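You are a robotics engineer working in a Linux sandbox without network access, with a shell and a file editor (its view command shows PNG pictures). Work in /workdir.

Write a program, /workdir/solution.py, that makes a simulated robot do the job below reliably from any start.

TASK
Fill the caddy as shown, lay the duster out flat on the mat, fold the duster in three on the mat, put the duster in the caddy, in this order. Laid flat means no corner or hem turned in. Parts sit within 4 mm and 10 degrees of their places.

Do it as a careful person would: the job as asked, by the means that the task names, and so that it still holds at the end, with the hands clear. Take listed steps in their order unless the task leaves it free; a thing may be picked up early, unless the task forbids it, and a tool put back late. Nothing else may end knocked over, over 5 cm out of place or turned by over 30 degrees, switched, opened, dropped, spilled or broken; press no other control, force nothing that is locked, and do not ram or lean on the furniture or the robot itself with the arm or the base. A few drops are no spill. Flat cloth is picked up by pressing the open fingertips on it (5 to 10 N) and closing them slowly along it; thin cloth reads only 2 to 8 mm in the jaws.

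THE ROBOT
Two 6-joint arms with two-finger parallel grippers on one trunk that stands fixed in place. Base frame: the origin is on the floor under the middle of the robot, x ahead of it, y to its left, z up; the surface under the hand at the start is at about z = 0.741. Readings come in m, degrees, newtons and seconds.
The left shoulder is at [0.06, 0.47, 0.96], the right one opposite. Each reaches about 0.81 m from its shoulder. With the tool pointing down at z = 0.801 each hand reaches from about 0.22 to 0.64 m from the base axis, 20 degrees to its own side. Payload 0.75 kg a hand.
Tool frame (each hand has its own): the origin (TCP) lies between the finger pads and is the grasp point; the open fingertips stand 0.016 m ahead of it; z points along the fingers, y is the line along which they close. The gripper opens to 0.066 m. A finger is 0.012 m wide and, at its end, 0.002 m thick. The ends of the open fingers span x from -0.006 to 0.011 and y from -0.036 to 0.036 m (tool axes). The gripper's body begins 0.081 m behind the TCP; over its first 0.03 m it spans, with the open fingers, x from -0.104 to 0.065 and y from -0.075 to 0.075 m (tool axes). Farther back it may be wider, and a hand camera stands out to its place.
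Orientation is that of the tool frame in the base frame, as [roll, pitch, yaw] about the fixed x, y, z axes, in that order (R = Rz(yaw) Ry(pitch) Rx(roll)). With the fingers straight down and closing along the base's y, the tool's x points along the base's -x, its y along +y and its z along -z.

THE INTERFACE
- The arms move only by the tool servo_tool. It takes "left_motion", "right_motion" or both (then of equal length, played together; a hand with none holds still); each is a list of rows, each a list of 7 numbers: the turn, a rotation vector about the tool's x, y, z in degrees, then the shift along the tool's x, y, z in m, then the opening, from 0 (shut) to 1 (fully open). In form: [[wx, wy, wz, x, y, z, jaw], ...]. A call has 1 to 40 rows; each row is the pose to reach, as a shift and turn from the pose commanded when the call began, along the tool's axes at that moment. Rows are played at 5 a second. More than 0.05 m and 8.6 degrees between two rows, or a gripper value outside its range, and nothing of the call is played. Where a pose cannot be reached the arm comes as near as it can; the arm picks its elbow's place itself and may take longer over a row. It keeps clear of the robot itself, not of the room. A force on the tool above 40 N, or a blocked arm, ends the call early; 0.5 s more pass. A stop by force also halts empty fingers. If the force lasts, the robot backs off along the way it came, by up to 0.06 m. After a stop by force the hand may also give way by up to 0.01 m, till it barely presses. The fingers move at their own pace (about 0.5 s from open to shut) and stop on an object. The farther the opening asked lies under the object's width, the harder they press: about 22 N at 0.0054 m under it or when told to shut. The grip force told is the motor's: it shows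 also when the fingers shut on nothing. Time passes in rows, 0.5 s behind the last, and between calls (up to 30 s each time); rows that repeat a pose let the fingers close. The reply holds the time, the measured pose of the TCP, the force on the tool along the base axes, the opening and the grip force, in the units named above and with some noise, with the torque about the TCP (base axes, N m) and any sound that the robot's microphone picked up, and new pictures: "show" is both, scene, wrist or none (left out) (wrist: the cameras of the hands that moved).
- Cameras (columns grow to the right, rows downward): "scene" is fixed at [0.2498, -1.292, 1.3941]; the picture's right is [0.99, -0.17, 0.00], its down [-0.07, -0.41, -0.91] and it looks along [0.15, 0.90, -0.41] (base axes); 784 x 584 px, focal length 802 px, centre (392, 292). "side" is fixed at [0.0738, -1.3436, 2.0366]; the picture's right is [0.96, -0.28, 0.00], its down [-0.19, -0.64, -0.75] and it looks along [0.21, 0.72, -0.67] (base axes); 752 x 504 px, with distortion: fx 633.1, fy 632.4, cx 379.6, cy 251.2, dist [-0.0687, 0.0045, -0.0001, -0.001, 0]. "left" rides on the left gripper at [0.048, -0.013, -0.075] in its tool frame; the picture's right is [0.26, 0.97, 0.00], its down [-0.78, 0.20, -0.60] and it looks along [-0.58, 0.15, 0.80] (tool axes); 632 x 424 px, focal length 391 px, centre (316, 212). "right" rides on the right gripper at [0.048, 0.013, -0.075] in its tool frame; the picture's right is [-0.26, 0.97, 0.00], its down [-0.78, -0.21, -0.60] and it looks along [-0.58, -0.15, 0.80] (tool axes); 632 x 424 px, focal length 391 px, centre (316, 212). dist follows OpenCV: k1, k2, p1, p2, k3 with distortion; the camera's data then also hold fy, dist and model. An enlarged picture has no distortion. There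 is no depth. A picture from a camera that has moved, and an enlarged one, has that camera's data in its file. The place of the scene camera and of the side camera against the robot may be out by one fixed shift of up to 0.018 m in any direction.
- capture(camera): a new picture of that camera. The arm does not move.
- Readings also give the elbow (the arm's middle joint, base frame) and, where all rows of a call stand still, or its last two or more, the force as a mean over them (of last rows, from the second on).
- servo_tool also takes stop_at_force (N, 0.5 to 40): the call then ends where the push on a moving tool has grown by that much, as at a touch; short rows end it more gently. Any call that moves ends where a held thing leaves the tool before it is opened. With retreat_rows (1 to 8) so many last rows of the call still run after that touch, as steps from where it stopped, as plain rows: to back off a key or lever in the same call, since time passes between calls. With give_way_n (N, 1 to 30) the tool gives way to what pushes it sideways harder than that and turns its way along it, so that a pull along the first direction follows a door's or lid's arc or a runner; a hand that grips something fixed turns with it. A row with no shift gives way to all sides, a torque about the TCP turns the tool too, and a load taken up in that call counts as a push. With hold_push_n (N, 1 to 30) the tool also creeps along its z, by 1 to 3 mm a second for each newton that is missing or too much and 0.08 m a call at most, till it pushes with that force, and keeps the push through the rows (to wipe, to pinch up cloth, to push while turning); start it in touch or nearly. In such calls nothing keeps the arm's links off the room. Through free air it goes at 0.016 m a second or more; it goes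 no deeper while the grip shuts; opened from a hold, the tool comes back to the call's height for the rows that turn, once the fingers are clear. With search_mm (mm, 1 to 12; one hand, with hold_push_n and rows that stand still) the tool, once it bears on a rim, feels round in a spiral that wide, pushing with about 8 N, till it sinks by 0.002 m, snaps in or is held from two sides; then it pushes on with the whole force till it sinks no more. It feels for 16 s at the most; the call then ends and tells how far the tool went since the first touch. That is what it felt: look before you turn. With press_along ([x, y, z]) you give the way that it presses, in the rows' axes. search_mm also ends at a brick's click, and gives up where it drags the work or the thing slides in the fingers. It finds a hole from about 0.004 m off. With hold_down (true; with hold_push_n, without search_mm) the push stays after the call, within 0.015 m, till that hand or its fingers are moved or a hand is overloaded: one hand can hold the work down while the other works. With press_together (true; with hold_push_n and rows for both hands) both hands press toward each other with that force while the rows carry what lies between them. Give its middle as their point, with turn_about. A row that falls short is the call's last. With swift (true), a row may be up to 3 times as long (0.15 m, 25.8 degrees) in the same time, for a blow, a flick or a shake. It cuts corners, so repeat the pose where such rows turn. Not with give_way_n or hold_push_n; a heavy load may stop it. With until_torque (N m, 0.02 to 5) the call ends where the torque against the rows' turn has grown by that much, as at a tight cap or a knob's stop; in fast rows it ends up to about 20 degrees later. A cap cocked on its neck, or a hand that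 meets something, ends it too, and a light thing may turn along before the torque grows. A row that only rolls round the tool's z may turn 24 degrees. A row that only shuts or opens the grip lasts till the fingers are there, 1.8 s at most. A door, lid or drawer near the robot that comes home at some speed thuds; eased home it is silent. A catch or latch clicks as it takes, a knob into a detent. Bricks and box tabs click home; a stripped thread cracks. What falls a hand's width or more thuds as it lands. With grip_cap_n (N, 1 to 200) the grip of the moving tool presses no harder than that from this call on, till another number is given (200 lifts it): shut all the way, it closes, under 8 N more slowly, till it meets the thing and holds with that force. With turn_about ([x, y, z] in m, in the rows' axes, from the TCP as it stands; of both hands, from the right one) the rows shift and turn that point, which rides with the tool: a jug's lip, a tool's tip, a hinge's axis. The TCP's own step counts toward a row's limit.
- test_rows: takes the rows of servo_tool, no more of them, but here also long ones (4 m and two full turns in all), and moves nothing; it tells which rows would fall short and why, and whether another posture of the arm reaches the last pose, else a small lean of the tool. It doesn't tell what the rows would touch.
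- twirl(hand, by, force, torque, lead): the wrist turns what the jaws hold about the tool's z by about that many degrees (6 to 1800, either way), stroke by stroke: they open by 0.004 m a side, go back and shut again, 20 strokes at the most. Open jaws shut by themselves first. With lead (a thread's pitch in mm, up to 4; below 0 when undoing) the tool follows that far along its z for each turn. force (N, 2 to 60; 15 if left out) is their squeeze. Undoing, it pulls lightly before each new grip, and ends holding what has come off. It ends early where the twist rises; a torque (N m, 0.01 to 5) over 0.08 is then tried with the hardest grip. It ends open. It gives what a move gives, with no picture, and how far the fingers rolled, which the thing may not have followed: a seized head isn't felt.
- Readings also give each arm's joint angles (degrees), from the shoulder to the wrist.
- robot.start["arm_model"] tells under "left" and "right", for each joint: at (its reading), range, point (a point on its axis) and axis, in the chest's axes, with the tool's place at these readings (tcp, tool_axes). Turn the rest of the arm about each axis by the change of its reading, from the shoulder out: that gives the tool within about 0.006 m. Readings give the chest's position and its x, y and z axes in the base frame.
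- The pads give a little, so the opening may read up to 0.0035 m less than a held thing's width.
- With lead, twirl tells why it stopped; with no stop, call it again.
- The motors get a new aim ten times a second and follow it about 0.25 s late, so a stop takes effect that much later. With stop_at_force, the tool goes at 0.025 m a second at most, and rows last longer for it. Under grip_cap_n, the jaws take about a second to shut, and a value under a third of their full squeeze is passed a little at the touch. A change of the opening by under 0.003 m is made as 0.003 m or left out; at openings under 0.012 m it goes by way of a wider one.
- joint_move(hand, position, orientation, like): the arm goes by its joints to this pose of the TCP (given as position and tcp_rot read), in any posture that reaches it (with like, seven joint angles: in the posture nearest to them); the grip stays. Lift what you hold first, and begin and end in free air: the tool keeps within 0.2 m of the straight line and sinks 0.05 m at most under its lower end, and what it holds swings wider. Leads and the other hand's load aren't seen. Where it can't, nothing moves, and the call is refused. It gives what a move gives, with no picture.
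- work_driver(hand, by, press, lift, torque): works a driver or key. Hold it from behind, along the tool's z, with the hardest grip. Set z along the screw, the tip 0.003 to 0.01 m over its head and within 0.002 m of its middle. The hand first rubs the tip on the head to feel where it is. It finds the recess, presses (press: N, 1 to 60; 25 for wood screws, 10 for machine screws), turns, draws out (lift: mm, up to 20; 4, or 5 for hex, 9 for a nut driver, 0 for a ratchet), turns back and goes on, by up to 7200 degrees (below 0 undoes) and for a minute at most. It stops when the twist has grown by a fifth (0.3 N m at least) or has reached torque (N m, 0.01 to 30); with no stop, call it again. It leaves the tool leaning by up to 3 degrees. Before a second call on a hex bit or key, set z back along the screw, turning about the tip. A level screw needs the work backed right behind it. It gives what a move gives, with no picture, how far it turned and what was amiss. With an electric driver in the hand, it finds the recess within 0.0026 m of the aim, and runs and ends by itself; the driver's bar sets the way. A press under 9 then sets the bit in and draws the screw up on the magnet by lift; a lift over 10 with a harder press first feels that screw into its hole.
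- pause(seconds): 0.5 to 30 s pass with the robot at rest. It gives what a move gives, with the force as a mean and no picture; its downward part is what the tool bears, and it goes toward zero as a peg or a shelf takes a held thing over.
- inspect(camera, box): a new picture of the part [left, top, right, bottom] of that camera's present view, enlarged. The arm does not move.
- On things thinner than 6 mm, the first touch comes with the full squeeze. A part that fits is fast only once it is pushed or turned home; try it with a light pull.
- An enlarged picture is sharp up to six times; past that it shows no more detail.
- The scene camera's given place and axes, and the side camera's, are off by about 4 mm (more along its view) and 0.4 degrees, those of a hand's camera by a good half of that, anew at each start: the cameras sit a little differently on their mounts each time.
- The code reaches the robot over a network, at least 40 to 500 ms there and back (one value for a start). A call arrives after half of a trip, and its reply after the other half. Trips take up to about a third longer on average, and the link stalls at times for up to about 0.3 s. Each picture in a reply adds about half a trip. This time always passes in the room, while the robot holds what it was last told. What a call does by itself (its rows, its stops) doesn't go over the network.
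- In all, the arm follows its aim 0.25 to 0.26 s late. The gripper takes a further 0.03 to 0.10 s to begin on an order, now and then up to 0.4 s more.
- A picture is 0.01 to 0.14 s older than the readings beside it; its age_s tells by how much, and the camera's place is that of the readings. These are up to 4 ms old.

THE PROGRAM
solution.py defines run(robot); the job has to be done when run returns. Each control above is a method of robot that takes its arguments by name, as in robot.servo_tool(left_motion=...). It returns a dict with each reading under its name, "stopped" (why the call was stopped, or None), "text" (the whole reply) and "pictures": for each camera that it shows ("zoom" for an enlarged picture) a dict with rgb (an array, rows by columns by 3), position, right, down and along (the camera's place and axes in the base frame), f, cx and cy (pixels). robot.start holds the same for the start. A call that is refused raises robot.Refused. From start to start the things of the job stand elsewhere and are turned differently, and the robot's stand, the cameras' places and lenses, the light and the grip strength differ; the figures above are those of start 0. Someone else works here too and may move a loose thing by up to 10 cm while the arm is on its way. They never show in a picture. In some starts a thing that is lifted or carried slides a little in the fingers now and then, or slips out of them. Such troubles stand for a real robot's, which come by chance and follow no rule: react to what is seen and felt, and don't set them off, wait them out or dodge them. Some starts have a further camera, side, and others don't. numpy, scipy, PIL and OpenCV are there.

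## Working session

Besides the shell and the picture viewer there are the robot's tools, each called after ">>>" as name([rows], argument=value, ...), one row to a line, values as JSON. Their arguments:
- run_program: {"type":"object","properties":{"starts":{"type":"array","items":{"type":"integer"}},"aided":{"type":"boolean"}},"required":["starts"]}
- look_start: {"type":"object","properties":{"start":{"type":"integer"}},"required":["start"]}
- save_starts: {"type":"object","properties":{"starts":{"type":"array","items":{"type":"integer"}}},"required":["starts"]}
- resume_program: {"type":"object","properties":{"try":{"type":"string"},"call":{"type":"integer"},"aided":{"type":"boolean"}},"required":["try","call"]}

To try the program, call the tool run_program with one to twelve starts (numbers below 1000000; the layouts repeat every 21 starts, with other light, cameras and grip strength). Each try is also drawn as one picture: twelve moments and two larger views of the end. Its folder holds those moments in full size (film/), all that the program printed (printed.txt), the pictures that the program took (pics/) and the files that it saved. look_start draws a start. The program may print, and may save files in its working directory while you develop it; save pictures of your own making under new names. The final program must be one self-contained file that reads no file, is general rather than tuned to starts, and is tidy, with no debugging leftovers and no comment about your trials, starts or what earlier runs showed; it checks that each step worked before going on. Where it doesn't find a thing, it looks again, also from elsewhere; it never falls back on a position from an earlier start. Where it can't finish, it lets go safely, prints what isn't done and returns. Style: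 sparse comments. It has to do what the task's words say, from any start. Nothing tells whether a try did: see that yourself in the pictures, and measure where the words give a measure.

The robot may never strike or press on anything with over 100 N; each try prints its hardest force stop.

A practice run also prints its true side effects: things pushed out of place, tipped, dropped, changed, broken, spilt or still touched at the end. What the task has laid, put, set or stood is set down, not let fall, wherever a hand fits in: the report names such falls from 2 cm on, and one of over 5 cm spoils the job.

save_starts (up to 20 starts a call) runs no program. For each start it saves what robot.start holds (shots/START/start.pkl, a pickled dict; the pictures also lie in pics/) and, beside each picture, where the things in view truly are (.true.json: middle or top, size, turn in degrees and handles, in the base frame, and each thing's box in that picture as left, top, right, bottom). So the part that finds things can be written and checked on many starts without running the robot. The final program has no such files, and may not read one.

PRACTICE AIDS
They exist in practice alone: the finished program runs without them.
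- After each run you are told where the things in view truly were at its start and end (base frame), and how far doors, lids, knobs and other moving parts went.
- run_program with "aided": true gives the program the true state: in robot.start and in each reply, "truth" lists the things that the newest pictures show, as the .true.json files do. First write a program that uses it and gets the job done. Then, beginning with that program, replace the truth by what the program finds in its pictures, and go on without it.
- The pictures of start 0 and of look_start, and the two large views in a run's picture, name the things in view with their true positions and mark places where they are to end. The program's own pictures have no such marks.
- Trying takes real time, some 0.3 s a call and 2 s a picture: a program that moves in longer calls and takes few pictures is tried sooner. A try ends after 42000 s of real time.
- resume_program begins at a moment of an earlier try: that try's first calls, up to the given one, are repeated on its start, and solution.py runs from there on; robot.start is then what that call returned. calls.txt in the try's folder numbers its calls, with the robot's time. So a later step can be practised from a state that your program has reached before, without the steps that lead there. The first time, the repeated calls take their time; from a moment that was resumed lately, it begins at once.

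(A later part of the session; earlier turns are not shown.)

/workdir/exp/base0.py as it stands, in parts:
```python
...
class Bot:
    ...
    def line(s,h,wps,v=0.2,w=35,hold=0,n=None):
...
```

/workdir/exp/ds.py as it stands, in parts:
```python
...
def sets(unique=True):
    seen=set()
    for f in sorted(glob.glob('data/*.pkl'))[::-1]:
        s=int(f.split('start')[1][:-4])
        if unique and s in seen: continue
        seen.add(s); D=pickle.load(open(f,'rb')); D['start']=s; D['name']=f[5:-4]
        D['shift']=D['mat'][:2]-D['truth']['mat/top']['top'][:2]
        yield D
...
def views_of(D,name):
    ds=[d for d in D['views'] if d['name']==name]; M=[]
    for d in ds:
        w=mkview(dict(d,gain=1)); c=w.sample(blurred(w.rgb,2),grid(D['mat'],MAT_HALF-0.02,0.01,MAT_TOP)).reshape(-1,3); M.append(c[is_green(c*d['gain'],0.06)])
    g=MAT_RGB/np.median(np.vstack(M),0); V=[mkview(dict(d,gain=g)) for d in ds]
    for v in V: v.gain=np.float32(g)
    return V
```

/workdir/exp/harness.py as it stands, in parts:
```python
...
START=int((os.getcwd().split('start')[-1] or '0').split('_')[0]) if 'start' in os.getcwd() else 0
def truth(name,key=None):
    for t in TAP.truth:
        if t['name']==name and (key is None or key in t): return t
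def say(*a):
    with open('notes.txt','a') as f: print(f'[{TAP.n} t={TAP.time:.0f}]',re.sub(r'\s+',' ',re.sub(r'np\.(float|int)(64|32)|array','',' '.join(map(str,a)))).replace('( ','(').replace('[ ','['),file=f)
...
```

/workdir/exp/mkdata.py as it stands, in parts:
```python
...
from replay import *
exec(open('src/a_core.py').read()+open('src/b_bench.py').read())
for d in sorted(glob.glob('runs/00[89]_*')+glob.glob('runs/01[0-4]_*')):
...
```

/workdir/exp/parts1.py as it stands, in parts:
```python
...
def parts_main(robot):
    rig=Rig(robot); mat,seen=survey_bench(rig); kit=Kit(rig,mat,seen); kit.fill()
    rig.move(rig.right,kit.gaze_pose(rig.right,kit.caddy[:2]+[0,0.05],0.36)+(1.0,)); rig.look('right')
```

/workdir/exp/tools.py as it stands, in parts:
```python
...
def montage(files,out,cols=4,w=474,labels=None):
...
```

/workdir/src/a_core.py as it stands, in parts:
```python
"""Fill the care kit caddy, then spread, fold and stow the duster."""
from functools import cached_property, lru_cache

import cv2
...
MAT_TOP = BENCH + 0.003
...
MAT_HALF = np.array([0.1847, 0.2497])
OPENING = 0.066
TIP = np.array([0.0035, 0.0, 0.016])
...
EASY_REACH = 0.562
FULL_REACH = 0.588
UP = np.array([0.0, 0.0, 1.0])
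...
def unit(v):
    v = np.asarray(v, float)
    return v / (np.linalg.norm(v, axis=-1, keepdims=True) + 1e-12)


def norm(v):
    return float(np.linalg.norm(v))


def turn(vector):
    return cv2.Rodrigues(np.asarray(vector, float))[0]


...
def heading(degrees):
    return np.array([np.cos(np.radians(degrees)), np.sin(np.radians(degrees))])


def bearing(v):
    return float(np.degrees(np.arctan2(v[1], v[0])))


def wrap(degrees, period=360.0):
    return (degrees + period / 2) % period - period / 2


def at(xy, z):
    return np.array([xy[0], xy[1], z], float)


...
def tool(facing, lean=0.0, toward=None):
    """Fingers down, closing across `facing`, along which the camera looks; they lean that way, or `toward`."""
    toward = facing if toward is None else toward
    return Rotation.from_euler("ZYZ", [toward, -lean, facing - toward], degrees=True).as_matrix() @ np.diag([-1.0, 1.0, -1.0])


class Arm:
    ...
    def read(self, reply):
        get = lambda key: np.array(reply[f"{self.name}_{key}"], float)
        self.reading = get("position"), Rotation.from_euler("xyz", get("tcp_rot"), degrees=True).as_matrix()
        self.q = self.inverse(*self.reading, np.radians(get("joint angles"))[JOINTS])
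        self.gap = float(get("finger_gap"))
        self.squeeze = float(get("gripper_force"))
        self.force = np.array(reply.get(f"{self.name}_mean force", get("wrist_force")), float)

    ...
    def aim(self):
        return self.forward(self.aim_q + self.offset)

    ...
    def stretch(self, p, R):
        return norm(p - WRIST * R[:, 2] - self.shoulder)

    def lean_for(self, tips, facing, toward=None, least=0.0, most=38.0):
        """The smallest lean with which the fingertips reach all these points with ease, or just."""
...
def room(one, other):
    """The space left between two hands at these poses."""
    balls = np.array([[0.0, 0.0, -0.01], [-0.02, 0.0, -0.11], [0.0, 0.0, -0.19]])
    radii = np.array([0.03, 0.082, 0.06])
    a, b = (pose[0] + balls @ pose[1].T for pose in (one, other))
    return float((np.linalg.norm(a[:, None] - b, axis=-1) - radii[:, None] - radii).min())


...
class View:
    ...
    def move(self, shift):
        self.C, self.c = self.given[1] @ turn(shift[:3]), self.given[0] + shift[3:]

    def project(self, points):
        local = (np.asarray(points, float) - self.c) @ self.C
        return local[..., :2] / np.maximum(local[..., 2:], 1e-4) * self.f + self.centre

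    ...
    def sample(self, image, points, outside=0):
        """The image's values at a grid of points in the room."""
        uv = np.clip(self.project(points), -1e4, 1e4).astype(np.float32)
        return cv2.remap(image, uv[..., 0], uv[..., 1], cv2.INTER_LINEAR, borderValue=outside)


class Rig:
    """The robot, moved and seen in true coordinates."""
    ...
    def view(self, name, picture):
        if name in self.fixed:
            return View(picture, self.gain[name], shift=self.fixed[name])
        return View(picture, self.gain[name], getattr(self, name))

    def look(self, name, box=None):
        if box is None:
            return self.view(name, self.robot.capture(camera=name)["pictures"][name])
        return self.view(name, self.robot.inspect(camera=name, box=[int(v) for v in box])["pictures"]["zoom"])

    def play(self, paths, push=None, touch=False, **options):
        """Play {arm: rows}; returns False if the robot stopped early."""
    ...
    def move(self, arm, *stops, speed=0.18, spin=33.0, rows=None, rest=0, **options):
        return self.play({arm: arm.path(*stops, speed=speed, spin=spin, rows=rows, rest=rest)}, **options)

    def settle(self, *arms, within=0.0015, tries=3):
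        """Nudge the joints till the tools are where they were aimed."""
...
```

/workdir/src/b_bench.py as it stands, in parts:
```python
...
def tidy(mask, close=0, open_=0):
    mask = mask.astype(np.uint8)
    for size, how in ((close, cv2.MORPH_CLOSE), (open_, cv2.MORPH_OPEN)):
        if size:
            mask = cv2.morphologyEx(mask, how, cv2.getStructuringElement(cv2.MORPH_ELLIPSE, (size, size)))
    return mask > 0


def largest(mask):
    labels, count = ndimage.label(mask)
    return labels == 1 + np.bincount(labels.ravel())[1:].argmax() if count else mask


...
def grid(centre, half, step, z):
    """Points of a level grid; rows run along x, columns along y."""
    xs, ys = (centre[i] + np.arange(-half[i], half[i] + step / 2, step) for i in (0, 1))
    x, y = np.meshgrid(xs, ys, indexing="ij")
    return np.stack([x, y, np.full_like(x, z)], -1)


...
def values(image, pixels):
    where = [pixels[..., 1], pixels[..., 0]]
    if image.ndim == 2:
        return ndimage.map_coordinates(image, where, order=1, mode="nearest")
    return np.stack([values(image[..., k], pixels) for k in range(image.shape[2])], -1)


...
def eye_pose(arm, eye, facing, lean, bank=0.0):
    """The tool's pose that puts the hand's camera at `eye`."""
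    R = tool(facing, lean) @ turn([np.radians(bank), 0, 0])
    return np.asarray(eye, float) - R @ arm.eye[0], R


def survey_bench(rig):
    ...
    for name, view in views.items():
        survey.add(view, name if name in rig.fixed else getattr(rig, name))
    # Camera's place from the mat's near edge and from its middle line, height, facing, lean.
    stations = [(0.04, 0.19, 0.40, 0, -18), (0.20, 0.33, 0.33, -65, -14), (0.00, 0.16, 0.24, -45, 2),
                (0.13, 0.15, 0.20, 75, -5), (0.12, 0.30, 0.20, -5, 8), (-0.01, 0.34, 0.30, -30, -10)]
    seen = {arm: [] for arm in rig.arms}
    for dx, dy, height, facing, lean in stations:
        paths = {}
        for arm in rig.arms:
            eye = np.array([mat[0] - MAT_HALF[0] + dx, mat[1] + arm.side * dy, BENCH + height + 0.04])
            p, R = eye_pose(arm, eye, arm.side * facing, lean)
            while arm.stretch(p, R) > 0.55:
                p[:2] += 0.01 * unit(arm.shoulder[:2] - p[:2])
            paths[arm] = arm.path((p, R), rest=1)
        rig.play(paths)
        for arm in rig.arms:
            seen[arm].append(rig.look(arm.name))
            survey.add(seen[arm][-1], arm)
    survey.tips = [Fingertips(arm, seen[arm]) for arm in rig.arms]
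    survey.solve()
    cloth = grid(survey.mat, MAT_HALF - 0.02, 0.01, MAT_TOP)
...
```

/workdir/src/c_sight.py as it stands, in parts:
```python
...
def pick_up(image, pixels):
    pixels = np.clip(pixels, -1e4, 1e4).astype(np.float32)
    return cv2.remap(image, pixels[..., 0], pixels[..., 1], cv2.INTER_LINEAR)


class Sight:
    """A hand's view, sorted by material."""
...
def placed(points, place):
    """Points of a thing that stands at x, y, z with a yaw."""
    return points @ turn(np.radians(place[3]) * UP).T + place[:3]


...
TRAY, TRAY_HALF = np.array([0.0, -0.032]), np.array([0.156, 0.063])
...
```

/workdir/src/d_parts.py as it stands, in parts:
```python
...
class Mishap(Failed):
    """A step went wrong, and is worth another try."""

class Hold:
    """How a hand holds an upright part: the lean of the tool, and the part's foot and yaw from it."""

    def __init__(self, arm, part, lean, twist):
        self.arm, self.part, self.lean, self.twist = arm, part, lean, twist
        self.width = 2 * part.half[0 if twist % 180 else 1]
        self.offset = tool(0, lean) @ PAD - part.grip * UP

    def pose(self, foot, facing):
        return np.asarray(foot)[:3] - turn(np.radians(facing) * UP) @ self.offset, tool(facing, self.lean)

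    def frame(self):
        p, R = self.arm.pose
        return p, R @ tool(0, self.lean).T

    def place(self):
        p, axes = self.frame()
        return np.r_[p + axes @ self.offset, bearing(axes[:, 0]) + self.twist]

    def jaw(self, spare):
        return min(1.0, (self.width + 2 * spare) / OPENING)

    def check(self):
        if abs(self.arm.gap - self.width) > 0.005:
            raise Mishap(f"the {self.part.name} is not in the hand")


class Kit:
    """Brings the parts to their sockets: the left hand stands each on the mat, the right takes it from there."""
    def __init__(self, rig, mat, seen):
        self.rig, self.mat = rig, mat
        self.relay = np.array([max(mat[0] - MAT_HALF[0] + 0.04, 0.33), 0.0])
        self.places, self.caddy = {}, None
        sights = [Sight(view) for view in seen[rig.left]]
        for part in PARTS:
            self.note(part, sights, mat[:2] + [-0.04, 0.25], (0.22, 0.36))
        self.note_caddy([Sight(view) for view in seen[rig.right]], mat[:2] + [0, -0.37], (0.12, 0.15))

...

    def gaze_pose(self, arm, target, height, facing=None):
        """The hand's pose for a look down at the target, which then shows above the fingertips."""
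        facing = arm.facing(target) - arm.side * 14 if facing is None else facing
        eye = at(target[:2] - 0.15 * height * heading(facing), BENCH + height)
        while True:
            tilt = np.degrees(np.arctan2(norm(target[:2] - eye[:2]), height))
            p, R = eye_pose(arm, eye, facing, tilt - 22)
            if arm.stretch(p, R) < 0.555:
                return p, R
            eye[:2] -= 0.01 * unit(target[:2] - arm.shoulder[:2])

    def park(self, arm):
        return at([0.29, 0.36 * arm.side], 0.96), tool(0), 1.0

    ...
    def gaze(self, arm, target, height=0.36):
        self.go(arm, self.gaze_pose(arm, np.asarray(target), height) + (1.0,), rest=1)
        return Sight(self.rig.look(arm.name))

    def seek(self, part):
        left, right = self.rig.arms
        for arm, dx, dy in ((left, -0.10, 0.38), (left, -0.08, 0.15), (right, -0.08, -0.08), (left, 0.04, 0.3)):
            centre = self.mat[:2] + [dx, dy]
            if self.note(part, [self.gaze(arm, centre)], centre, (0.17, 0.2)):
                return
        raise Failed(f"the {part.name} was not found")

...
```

View /workdir/v/a.jpg

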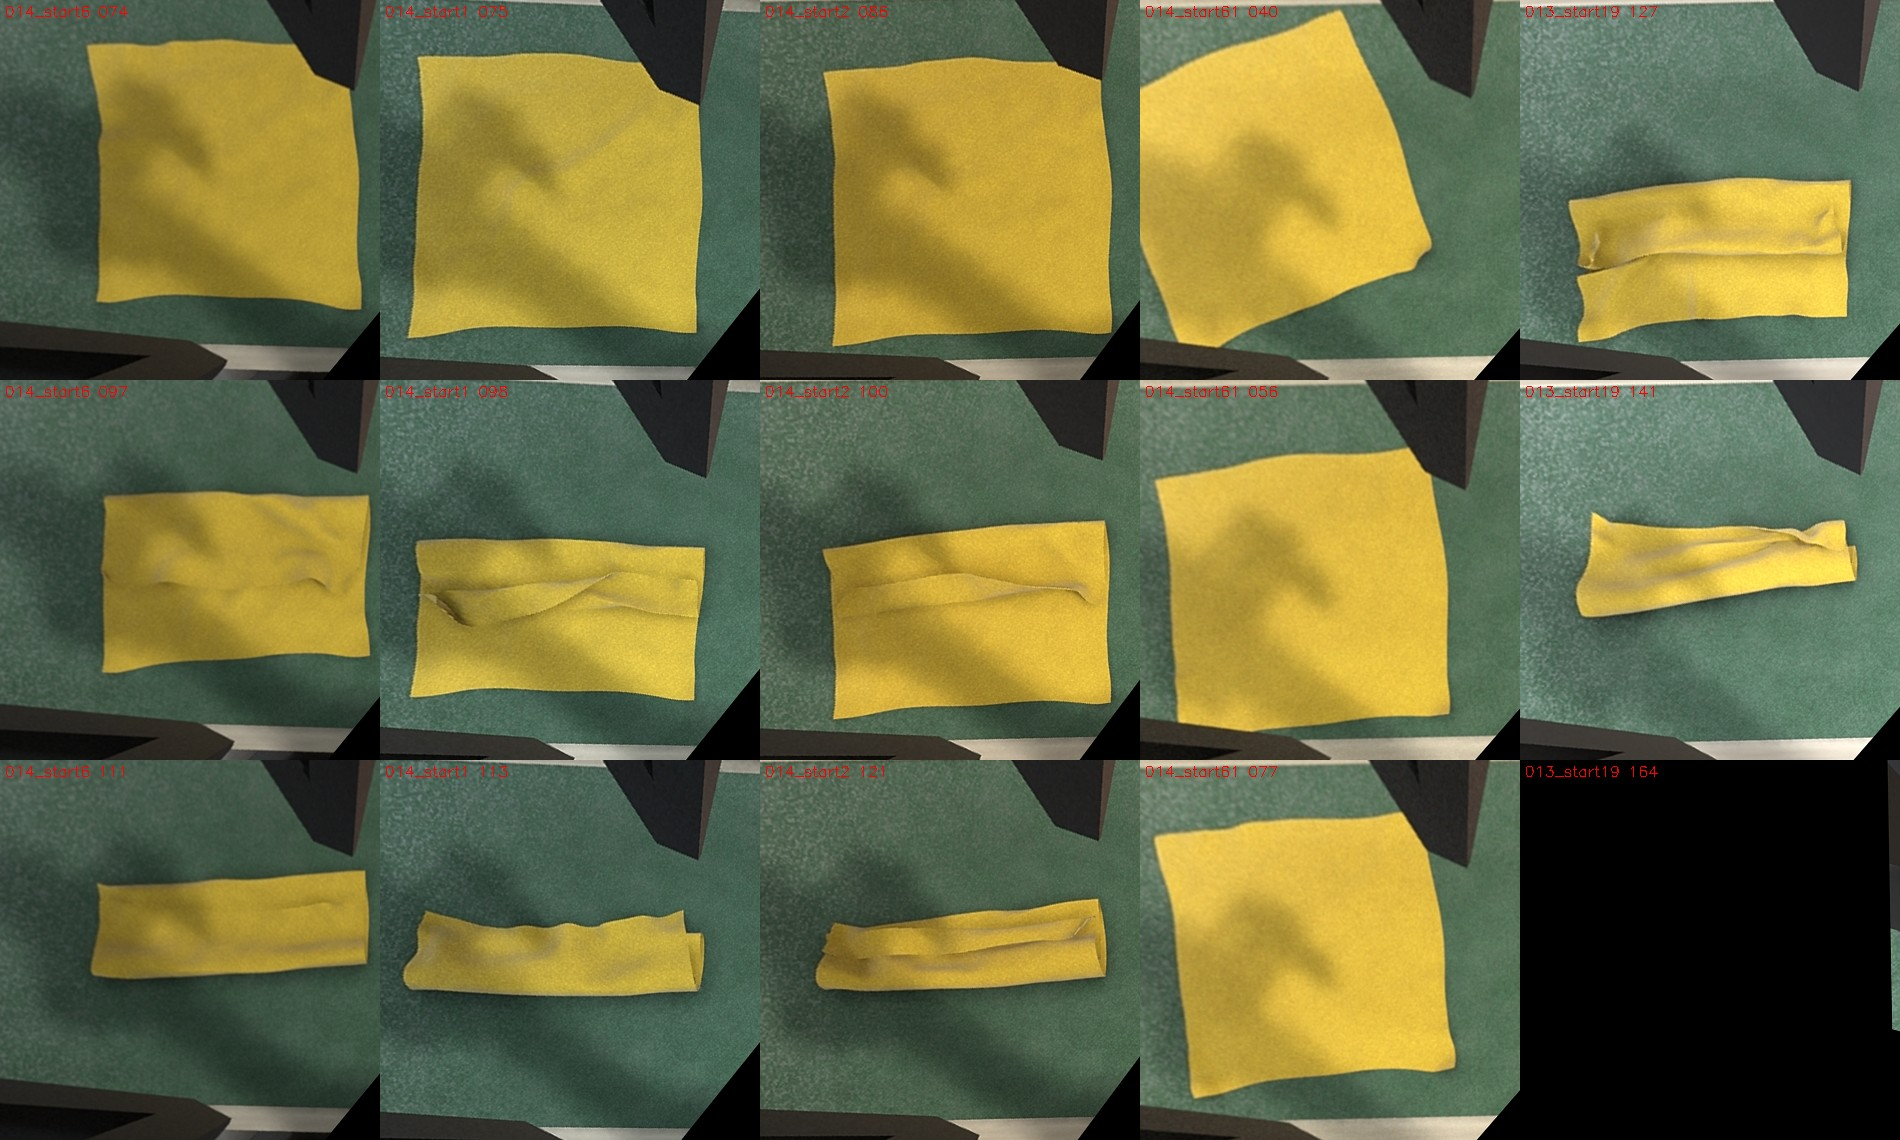

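```bash
cd /workdir; python3 - <<'E'
s=open('src/d_parts.py').read()
a=s.index('    def gaze_pose('); b=s.index('    def seek(')
s=s[:a]+s[b:]
s=s.replace("self.go(arm,","go(self.rig, arm,").replace("[self.gaze(arm, centre)]","[gaze(self.rig, arm, centre, (0.12, 0.14))]")
s=s.replace('''class Hold:''','''def park(arm):
    return at([0.27, 0.36 * arm.side], 0.96), tool(0), 1.0


def go(rig, arm, *stops, **options):
    """Move one hand, and the other out of its way."""
    other = rig.arms[arm is rig.left]
    path = arm.path(*stops, **options)
    if min(room(row, other.aim) for row in path) < 0.05:
        rig.move(other, park(other))
    rig.play({arm: path})


def gaze(rig, arm, centre, half, z=MAT_TOP):
    """Look at a patch of the bench, from as near and as steeply as shows all of it past the fingers."""
    centre = np.asarray(centre, float)[:2]
    points = grid((0, 0), (1, 1), 0.5, 0).reshape(-1, 3) * at(half, 0) + at(centre, z)
    lens, margins = arm.lens
    home = bearing(arm.shoulder[:2] - centre)
    best = None
    for way, back, height in product((home, 180 + wrap(home - 180) / 2, 180), np.arange(0.05, 0.4, 0.05), np.arange(0.26, 0.5, 0.05)):
        eye = at(centre + back * heading(way), z + height)
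        tilt = np.degrees(np.arctan2(back, height))
        for facing, lean in product(way + 180 - arm.side * np.arange(-10, 31, 10), tilt - np.arange(15, 46, 6)):
            p, R = eye_pose(arm, eye, facing, lean)
            if 0.25 < arm.stretch(p, R) < 0.555 and p[0] > 0.2:
                local = (points - eye) @ R @ arm.eye[1] @ turn(arm.mount[:3])
                margin = pick_up(margins, (local[:, :2] / local[:, 2:] * lens.f + lens.centre)[None]).min()
                worth = min(margin, 10) - 0.15 * tilt - 10 * height
                if best is None or worth > best[0]:
                    best = worth, (p, R, 1.0)
    other = rig.arms[arm is rig.left]
    paths = {arm: arm.path(best[1], speed=0.22, rest=1), other: other.path(park(other), speed=0.22)}
    if room(best[1], other.aim) < 0.02:
        rig.play({other: paths.pop(other)})
    rig.play(paths)
    say('gaze', round(best[0], 1), best[1][0])  #D
    return Sight(rig.look(arm.name))


class Hold:''')
s=s.replace('''        sights = [Sight(view) for view in seen[rig.left]]
''','''        for arm in rig.arms:
            clear = np.uint8(Sight(seen[arm][0]).free)
            arm.lens = seen[arm][0], cv2.distanceTransform(clear, cv2.DIST_L2, 3) - cv2.distanceTransform(1 - clear, cv2.DIST_L2, 3)
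        sights = [Sight(view) for view in seen[rig.left]]
''')
s=s.replace("margin = pick_up(margins, (local[:, :2] / local[:, 2:] * lens.f + lens.centre)[None]).min()",
"pixels = local[:, :2] / local[:, 2:] * lens.f + lens.centre\n                margin = (values(margins, pixels) - np.abs(pixels - pixels.clip(0, margins.shape[::-1])).sum(1)).min()")
open('src/d_parts.py','w').write(s)
s=open('src/a_core.py').read()
s=s.replace("from functools import cached_property, lru_cache\n","from functools import lru_cache\nfrom itertools import product\n")
open('src/a_core.py','w').write(s)
s=open('exp/parts1.py').read()
s=s.replace("rig.move(rig.right,kit.gaze_pose(rig.right,kit.caddy[:2]+[0,0.05],0.36)+(1.0,)); rig.look('right')","gaze(rig,rig.right,kit.caddy[:2]+[0,0.06],(0.15,0.05),0.78)")
open('exp/parts1.py','w').write(s)
E
cat > src/e_cloth.py <<'E'
SIDE = 0.28
CLOTH = MAT_TOP + 0.002
SCOOP, BITE = 0.036, 0.027
INSET = BITE / np.sqrt(2)


class Outline:
    """The duster as it shows from above."""

    def __init__(self, sight, centre, half, z=CLOTH + 0.002):
        step = 0.001
        points = grid(centre, half, step, z)
        share = sight.view.sample(sight.share("duster") * sight.free, points)
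        mask = ndimage.binary_fill_holes(largest(tidy(share > 0.4, 5, 3)))
        self.area = mask.sum() * step ** 2
        if self.area < 0.001:
            raise Mishap("the duster is not where it was")
        contour = max(cv2.findContours(np.uint8(mask), cv2.RETR_EXTERNAL, cv2.CHAIN_APPROX_NONE)[0], key=len)[:, 0]
        rim = ndimage.gaussian_filter1d(points[contour[:, 1], contour[:, 0], :2], 1.0, axis=0, mode="wrap")
        way = np.r_[0, np.cumsum(np.linalg.norm(np.diff(rim, axis=0), axis=1))]
        self.rim = np.stack([np.interp(np.arange(0, way[-1], step), way, rim[:, k]) for k in (0, 1)], 1)
        free = sight.view.sample(sight.free, points)
        free[[0, -1]] = free[:, [0, -1]] = 0
        self.true = values(ndimage.minimum_filter(free, 7), (self.rim - points[0, 0, :2])[:, ::-1] / step) > 0.5
        self.centre = points[mask][:, :2].mean(0)

    def corners(self, arm=30, widest=128):
        """The sharp tips of the outline, each with the way in along its middle."""
        before, after = (unit(np.roll(self.rim, k, 0) - self.rim) for k in (arm, -arm))
        convex = np.sign(cv2.contourArea(np.float32(self.rim), True)) * (after[:, 0] * before[:, 1] - after[:, 1] * before[:, 0]) > 0
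        angle = np.where(convex, np.degrees(np.arccos(np.clip((before * after).sum(1), -1, 1))), 180)
        tips = (angle == ndimage.minimum_filter1d(angle, 41, mode="wrap")) & (angle < widest)
        tips &= ndimage.minimum_filter1d(self.true, 21, mode="wrap")
        return [(self.rim[i], unit(before[i] + after[i])) for i in np.flatnonzero(tips)]

    def corner(self, way):
        """The tip that lies farthest that way."""
        corners = [corner for corner in self.corners() if corner[1] @ unit(way) < -0.3]
        if not corners:
            raise Mishap("no corner of the duster shows")
        return max(corners, key=lambda corner: corner[0] @ way)

    def box(self):
        """Middle, length, width and the way along the smallest rectangle round it."""
        centre, size, angle = cv2.minAreaRect(np.float32(self.rim))
        return np.array(centre), max(size), min(size), heading(angle + 90 * (size[1] > size[0]))


def with_tips_at(tip, R, jaw=None):
    return tip + 0.0053 * abs(R[2, 0]) * UP - R @ TIP, R, jaw


def tips_of(arm):
    p, R = arm.aim
    return p + R @ TIP - 0.0053 * abs(R[2, 0]) * UP


def posture(R):
    """The tool's facing, and its lean as a vector."""
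    tilt = np.cross(-UP, R[:, 2])
    lean = np.arcsin(min(1, norm(tilt)))
    return bearing(-(turn(-unit(tilt) * lean) @ R)[:2, 0]), np.degrees(lean) * unit(R[:2, 2])


def leaning(facing, lean):
    return tool(facing, norm(lean), bearing(lean))


def level_tool(arm, spots, facing):
    """The tool with both fingertips level, leaning no more than it must to reach the spots."""
    lean = arm.lean_for([at(spot, z) for spot in spots for z in (CLOTH, CLOTH + 0.04)], facing)
    if lean is None:
        raise Mishap(f"the duster is out of the {arm.name} hand's reach")
    return tool(facing, lean)


def best_facing(arm, spot, wanted):
    """The facing next to the wanted one, either way round, with which the hand gets at the spot."""
    radial = arm.facing(spot)
    wanted = radial + wrap(wanted - radial, 180)
    options = []
    for facing in np.linspace(wanted, radial, 7):
        lean = arm.lean_for([at(spot, CLOTH), at(spot, CLOTH + 0.04)], facing)
        if lean is not None:
            options.append((lean + 0.3 * abs(facing - wanted), facing))
    return min(options, default=(0, radial))[1]


class Duster:
    """Spreads the duster on the mat, folds it and lays it in the caddy."""

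    def __init__(self, rig, kit):
        self.rig, self.kit, self.mat = rig, kit, kit.mat
        self.near = self.mat[0] - MAT_HALF[0] + 0.02
        self.middle = np.array([self.near + SIDE / 2, max(0.0, self.mat[1] - 0.065)])

    def see(self, arm, centre, half):
        outline = Outline(gaze(self.rig, arm, centre, half), centre, (0.32, 0.32))
        say('see', round(outline.area / SIDE ** 2, 3), outline.true.mean().round(2), np.array(outline.box()[1:3]), [c[0].round(3) for c in outline.corners()]); duster()  #D
        return outline

    def press(self, poses, force):
        """Bring the fingertips down on the cloth; returns the pushes that give this force."""
        rig = self.rig
        rig.play({arm: arm.path((p + 0.035 * UP, R, jaw), (p + 0.015 * UP,), speed=0.1) for arm, (p, R, jaw) in poses.items()})
        rig.settle(*poses, within=0.002, tries=2)
        push = dict.fromkeys(poses, force)
        for _ in range(3):
            rig.play({arm: arm.path((pose[0],), speed=0.05) for arm, pose in poses.items()}, push=push)
            lack = {arm: force + 4 - arm.force[2] for arm in poses}
            if max(map(abs, lack.values())) < 3:
                break
            push = {arm: push[arm] + np.clip(lack[arm], -8, 8) for arm in poses}
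        return push

    def pinch(self, poses, force=10):
        """Press, shut and lift a little; returns the hands that came up empty."""
        rig, push = self.rig, self.press(poses, force)
        rig.play({arm: [arm.aim + (jaw,) for jaw in (arm.jaw / 2 + 0.12, 0.24, 0.0, 0.0)] for arm in poses}, push=push)
        for _ in range(2):
            if rig.stopped or not all(arm.squeeze > 2 and arm.gap < 0.009 for arm in poses):
                rig.play({arm: [arm.aim + (0.0,)] for arm in poses}, push=push)
        for _ in range(2):
            if rig.play({arm: arm.path((pose[0] + 0.012 * UP, None, 0.0), speed=0.03) for arm, pose in poses.items()}, touch=True):
                break
        say('pinch', [(arm.gap, arm.squeeze) for arm in poses])  #D
        return [arm for arm in poses if arm.gap < 0.0006]

    def take_corners(self, corners):
        """Each hand looks at its corner from close by and scoops it up along the diagonal."""
        rig, corners = self.rig, dict(corners)

        def scoop(arm, bite, width):
            tip, inward = corners[arm]
            spot = tip + (bite - width / 2) * inward
            R = level_tool(arm, [spot], best_facing(arm, spot, bearing(inward) + 90))
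            return with_tips_at(at(spot, CLOTH - 0.001), R, width / OPENING)

        for bite, width in ((BITE, SCOOP), (BITE + 0.005, SCOOP), (BITE + 0.012, SCOOP)):
            poses = {arm: scoop(arm, bite, width) for arm in corners}
            rig.play({arm: arm.path((p + 0.08 * UP - 0.02 * R[:, 2], R, 1.0), rest=1) for arm, (p, R, _) in poses.items()})
            for arm, (tip, inward) in corners.items():
                outline = Outline(Sight(rig.look(arm.name)), tip, (0.09, 0.09))
                found = [corner for corner in outline.corners(20) if norm(corner[0] - tip) < 0.03 and corner[1] @ inward > 0.6]
                say('corner', tip, round(bearing(inward)), [((c[0] - tip).round(3), round(bearing(c[1]))) for c in found])  #D
                if not found:
                    raise Mishap("the duster's corner is not where it was")
                tip, way = max(found, key=lambda corner: -corner[0] @ inward)
                corners[arm] = tip, unit(inward + way)
            empty = self.pinch({arm: scoop(arm, bite, width) for arm in corners})
            corners = {arm: corners[arm] for arm in empty}
            if not corners:
                return
            self.lift(empty, 0.02)
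        raise Mishap("the duster's corner could not be picked up")

    def carry(self, ways, facings=None, step=0.022, level=False):
        """Lead the fingertips through these points, leaning outward where the reach calls for it."""
        ways = {arm: np.array([tips_of(arm)] + list(way)) for arm, way in ways.items()}
        legs = np.max([np.linalg.norm(np.diff(way, axis=0), axis=1) for way in ways.values()], 0)
        marks = np.r_[0, np.cumsum(np.maximum(np.ceil(legs / step), 1))]
        rows = np.arange(1, marks[-1] + 1)
        paths = {}
        for arm, way in ways.items():
            tips = np.stack([np.interp(rows, marks, way[:, k]) for k in range(3)], 1)
            facing, lean = posture(arm.aim[1])
            faces = facing + wrap((facings or {}).get(arm, facing) - facing) * rows / rows[-1]
            last = posture(level_tool(arm, tips[-1:], faces[-1]))[1] if level else lean
            leans = lean + np.outer(rows / rows[-1], last - lean)
            outward = np.array([heading(arm.facing(tip)) for tip in tips])
            extra = np.array([self.extra_lean(arm, *row) for row in zip(tips, faces, leans, outward)])
            extra = (extra - 4.0 * np.abs(rows[:, None] - rows)).max(1)
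            paths[arm] = [with_tips_at(tip, leaning(*row), arm.jaw) for tip, *row in zip(tips, faces, leans + extra[:, None] * outward)]
        self.rig.play(paths)
        say('carried', [(arm.gap, arm.force.round(0)) for arm in ways])  #D
        if self.rig.stopped or min(arm.gap for arm in ways) < 0.0005:
            raise Mishap("the duster slipped")

    @staticmethod
    def extra_lean(arm, tip, facing, lean, outward):
        for extra in range(80):
            total = lean + extra * outward
            R = leaning(facing, total)
            if arm.stretch(tip - R @ TIP, R) <= EASY_REACH + (FULL_REACH - EASY_REACH) * min(norm(total) / 38, 1) ** 2:
                return extra
        raise Mishap(f"the {arm.name} hand cannot take the duster that far")

    def lift(self, arms, rise):
        self.rig.play({arm: arm.path((arm.aim[0] + rise * UP - 0.04 * at(arm.aim[1][:2, 2], 0),), speed=0.12) for arm in arms})

    def put(self, slides, z=CLOTH, width=0.025, force=5):
        """Set the pinches down, and wipe them out as the fingers open."""
        spots = {arm: with_tips_at(at(tips_of(arm), z), arm.aim[1])[0] for arm in slides}
        push = dict.fromkeys(slides, force)
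        self.rig.play({arm: arm.path((spot,), speed=0.06) for arm, spot in spots.items()}, push=push)
        self.rig.play({arm: [(spots[arm] + k / 6 * at(slide, 0), arm.aim[1], min(k / 3, 1) * width / OPENING) for k in range(1, 7)]
                       for arm, slide in slides.items()}, push=push)
        self.lift(slides, 0.06)

    def fetch(self, outline):
        """Draw the duster over to where both hands reach its near corners."""
        arm = self.rig.left
        self.take_corners({arm: outline.corner([-1, -1])})
        start, goal = tips_of(arm), at([self.near + 0.09, self.middle[1] - 0.08], CLOTH + 0.012)
        self.carry({arm: [at([start[0] + 0.015, start[1] + 0.35 * (goal[1] - start[1])], goal[2]), goal]}, {arm: -55}, step=0.03, level=True)
        self.put({arm: 0.025 * heading(-125)})

    def hands(self, x, z, slack=0.002):
        return {arm: at([x, self.middle[1] + arm.side * (SIDE / 2 - INSET - slack)], z) for arm in self.rig.arms}

    def lead(self, *stops, **options):
        """Both hands, a duster's width apart, go through these pairs of x and z."""
        stops = [self.hands(*stop) for stop in stops]
        self.carry({arm: [stop[arm] for stop in stops] for arm in self.rig.arms}, **options)

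    def square_on(self):
        return {arm: posture(arm.aim[1])[0] + wrap(45 * arm.side - posture(arm.aim[1])[0], 180) for arm in self.rig.arms}

    def take_near_corners(self, outline):
        self.take_corners({arm: outline.corner([-1, arm.side]) for arm in self.rig.arms})

    def spread(self, outline):
        """Let the duster hang from its near corners, then lay it down toward the robot."""
        self.take_near_corners(outline)
        start, far, end = np.mean([tips_of(arm)[0] for arm in self.rig.arms]), min(self.near + 0.35, 0.69), self.near + INSET + 0.005
        self.lead((0.6 * start + 0.4 * far, 0.93), (far, CLOTH + 0.29), facings=self.square_on(), step=0.03)
        self.lead((far - 0.04, CLOTH + 0.245), (end + 0.08, CLOTH + 0.03), (end, CLOTH + 0.012), step=0.025, level=True)
        self.put({arm: 0.025 * unit([-1, arm.side]) for arm in self.rig.arms})

    def fold(self, outline, V):
        """Pleat the duster: the far third stays, the middle one is laid out over it, the near one back over that."""
        third, low = SIDE / 3, CLOTH + 0.015
        self.take_near_corners(outline)
        start = 0.275
        crease = start - INSET + 2 * third + 0.004
        top = 2 * third - INSET
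        self.lead((start, low), facings=self.square_on(), step=0.015)
        self.lead((start + 0.35 * top, CLOTH + 0.5 * top), (crease - 0.01, CLOTH + top + V['h1']), (crease + 0.03, CLOTH + top + V['h1'] - 0.005), step=0.02)
        if V['snap']: snap(self.rig, 'top')  #D
        self.lead((crease + third + V['over'], CLOTH + third - INSET + V['h2']), step=0.015)
        if V['snap']: snap(self.rig, 'out')  #D
        self.lead((crease + third - 0.03, CLOTH + third - INSET + V['h2'] - 0.003), (crease + INSET + V['end'], CLOTH + 0.02), step=0.012, level=True)
        self.put({arm: 0.025 * unit([-1, arm.side]) for arm in self.rig.arms}, z=CLOTH + 0.002, force=V['force'])

    def stow(self, outline, V):
        """Take the strip by its end, let it hang, and lay it along the tray."""
        rig, arm = self.rig, self.rig.right
        middle, length, _, along = outline.box()
        along = along * np.sign(along[1])
        spot = middle - (length / 2 - V['inset']) * along
        pose = with_tips_at(at(spot, CLOTH + 0.003), level_tool(arm, [spot], bearing(along)), V['w'] / OPENING)
        go(rig, arm, (pose[0] + 0.05 * UP,) + pose[1:])
        if self.pinch({arm: pose}, 12):
            raise Mishap("the folded duster could not be picked up")
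        tray, way = placed(at(TRAY, 0), self.kit.caddy)[:2], heading(self.kit.caddy[3])
        self.carry({arm: [at(spot + 0.03 * along, 0.81), at(spot + 0.12 * along, 0.95), at(spot + 0.12 * along, 1.05)]}, step=0.03)
        self.carry({arm: [at(spot + 0.05 * along, 1.12), at(tray + 0.06 * way, 1.12)]}, {arm: bearing(way)}, step=0.025)
        self.carry({arm: [at(tray + 0.10 * way, 1.07), at(tray + 0.135 * way, 1.03)]}, step=0.015)
        snap(rig, 'above')  #D
        end = -SIDE / 2 + V['inset']
        self.carry({arm: [at(tray + 0.13 * way, 1.0), at(tray + 0.02 * way, 0.895), at(tray + (end + 0.012) * way, 0.785),
                          at(tray + end * way, 0.765)]}, step=0.02, level=True)
        self.put({arm: np.zeros(2)}, z=0.752, width=V['w'], force=4)
        return tray


E
cat > exp/e11.py <<'E'
def duster(t=''):
    d=truth('duster')
    if d: say(t,'duster',d['own_corners'],d['lies_open'],d['top_z'])
ZOOM=[None]
def snap(rig,t=''):
    rig.look('side' if 'side' in rig.fixed else 'scene',ZOOM[0]); duster(t)
def set_zoom(rig,mat):
    n='side' if 'side' in rig.fixed else 'scene'; v=rig.view(n,rig.robot.start['pictures'][n])
    uv=v.project([at(mat[:2]+[sx*0.22,sy],z) for sx in(-1,1) for sy in(-0.5,0.2) for z in(0.74,1.0)])
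    lo,hi=np.maximum(uv.min(0),0),np.minimum(uv.max(0),np.array(v.rgb.shape[1::-1])-1); ZOOM[0]=np.r_[lo,hi]
def main(robot):
    B=dict(h1=0.0,h2=0.008,over=0.0,end=0.005,force=3,inset=0.025,w=0.06,snap=1)
    V={19:{},40:dict(over=0.012,w=0.066),1:dict(h1=-0.01,over=0.012,w=0.05),2:dict(h2=0.0,over=0.006,force=0,inset=0.015),6:dict(over=0.02,h2=0.015,inset=0.04),21:dict(h1=0.01,w=0.04)}.get(START)
    if V is None: return parts_main(robot)
    V=dict(B,**V); rig=Rig(robot); mat,seen=survey_bench(rig); kit=Kit(rig,mat,seen); D=Duster(rig,kit); L,R=rig.arms; set_zoom(rig,mat)
    say('gauge',mat[:2]-truth('mat')['top'][:2])
    D.fetch(D.see(L,mat[:2]+[0.08,0.33],(0.16,0.16)))
    o=D.see(R,D.middle+[0.05,0.06],(0.17,0.17))
    for k in range(2):
        D.spread(o); o=D.see(R,D.middle,(0.155,0.155))
        if o.area>0.93*SIDE**2: break
    D.fold(o,V); o=D.see(R,[0.49,D.middle[1]],(0.08,0.16)); snap(rig,'folded')
    tray=D.stow(o,V); Outline(gaze(rig,R,tray,(0.17,0.08)),tray,(0.2,0.12)); duster('end')
E
cat > build.sh <<'E'
cat src/a_core.py src/b_bench.py src/c_sight.py src/d_parts.py src/e_cloth.py exp/harness.py exp/parts1.py $1 > solution.py
E
sh build.sh exp/e11.py
cat > /tmp/t.py <<'E'
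exec(open('exp/ds.py').read()); exec(open('src/d_parts.py').read()+open('src/e_cloth.py').read())
ims=[]
for D in list(sets())[::2]:
    v=[v for v in views_of(D,'left') if v.i in(0,2,5,14)]
    for w in v[1:3]:
        s=Sight(w); c=D['mat'][:2]+[0.08,0.33]; o=Outline(s,c,(0.25,0.25)); im=np.clip(w.sample(w.rgb,grid(c,(0.25,0.25),0.001,0.747)),0,255).astype(np.uint8)[:,:,::-1].copy()
        px=lambda p:tuple(int(x) for x in((p-c+0.25)*1000)[::-1])
        for p,t in zip(o.rim,o.true): cv2.circle(im,px(p),0,(255,0,0) if t else (0,0,255))
        for p,d in o.corners(): cv2.line(im,px(p),px(p+0.03*d),(255,0,255),2)
        ims.append(im[::-1,::-1][50:410])
from tools import montage
montage(ims,'v/a.jpg',4,460)
E
python3 /tmp/t.py
```

```text
(no output)
```

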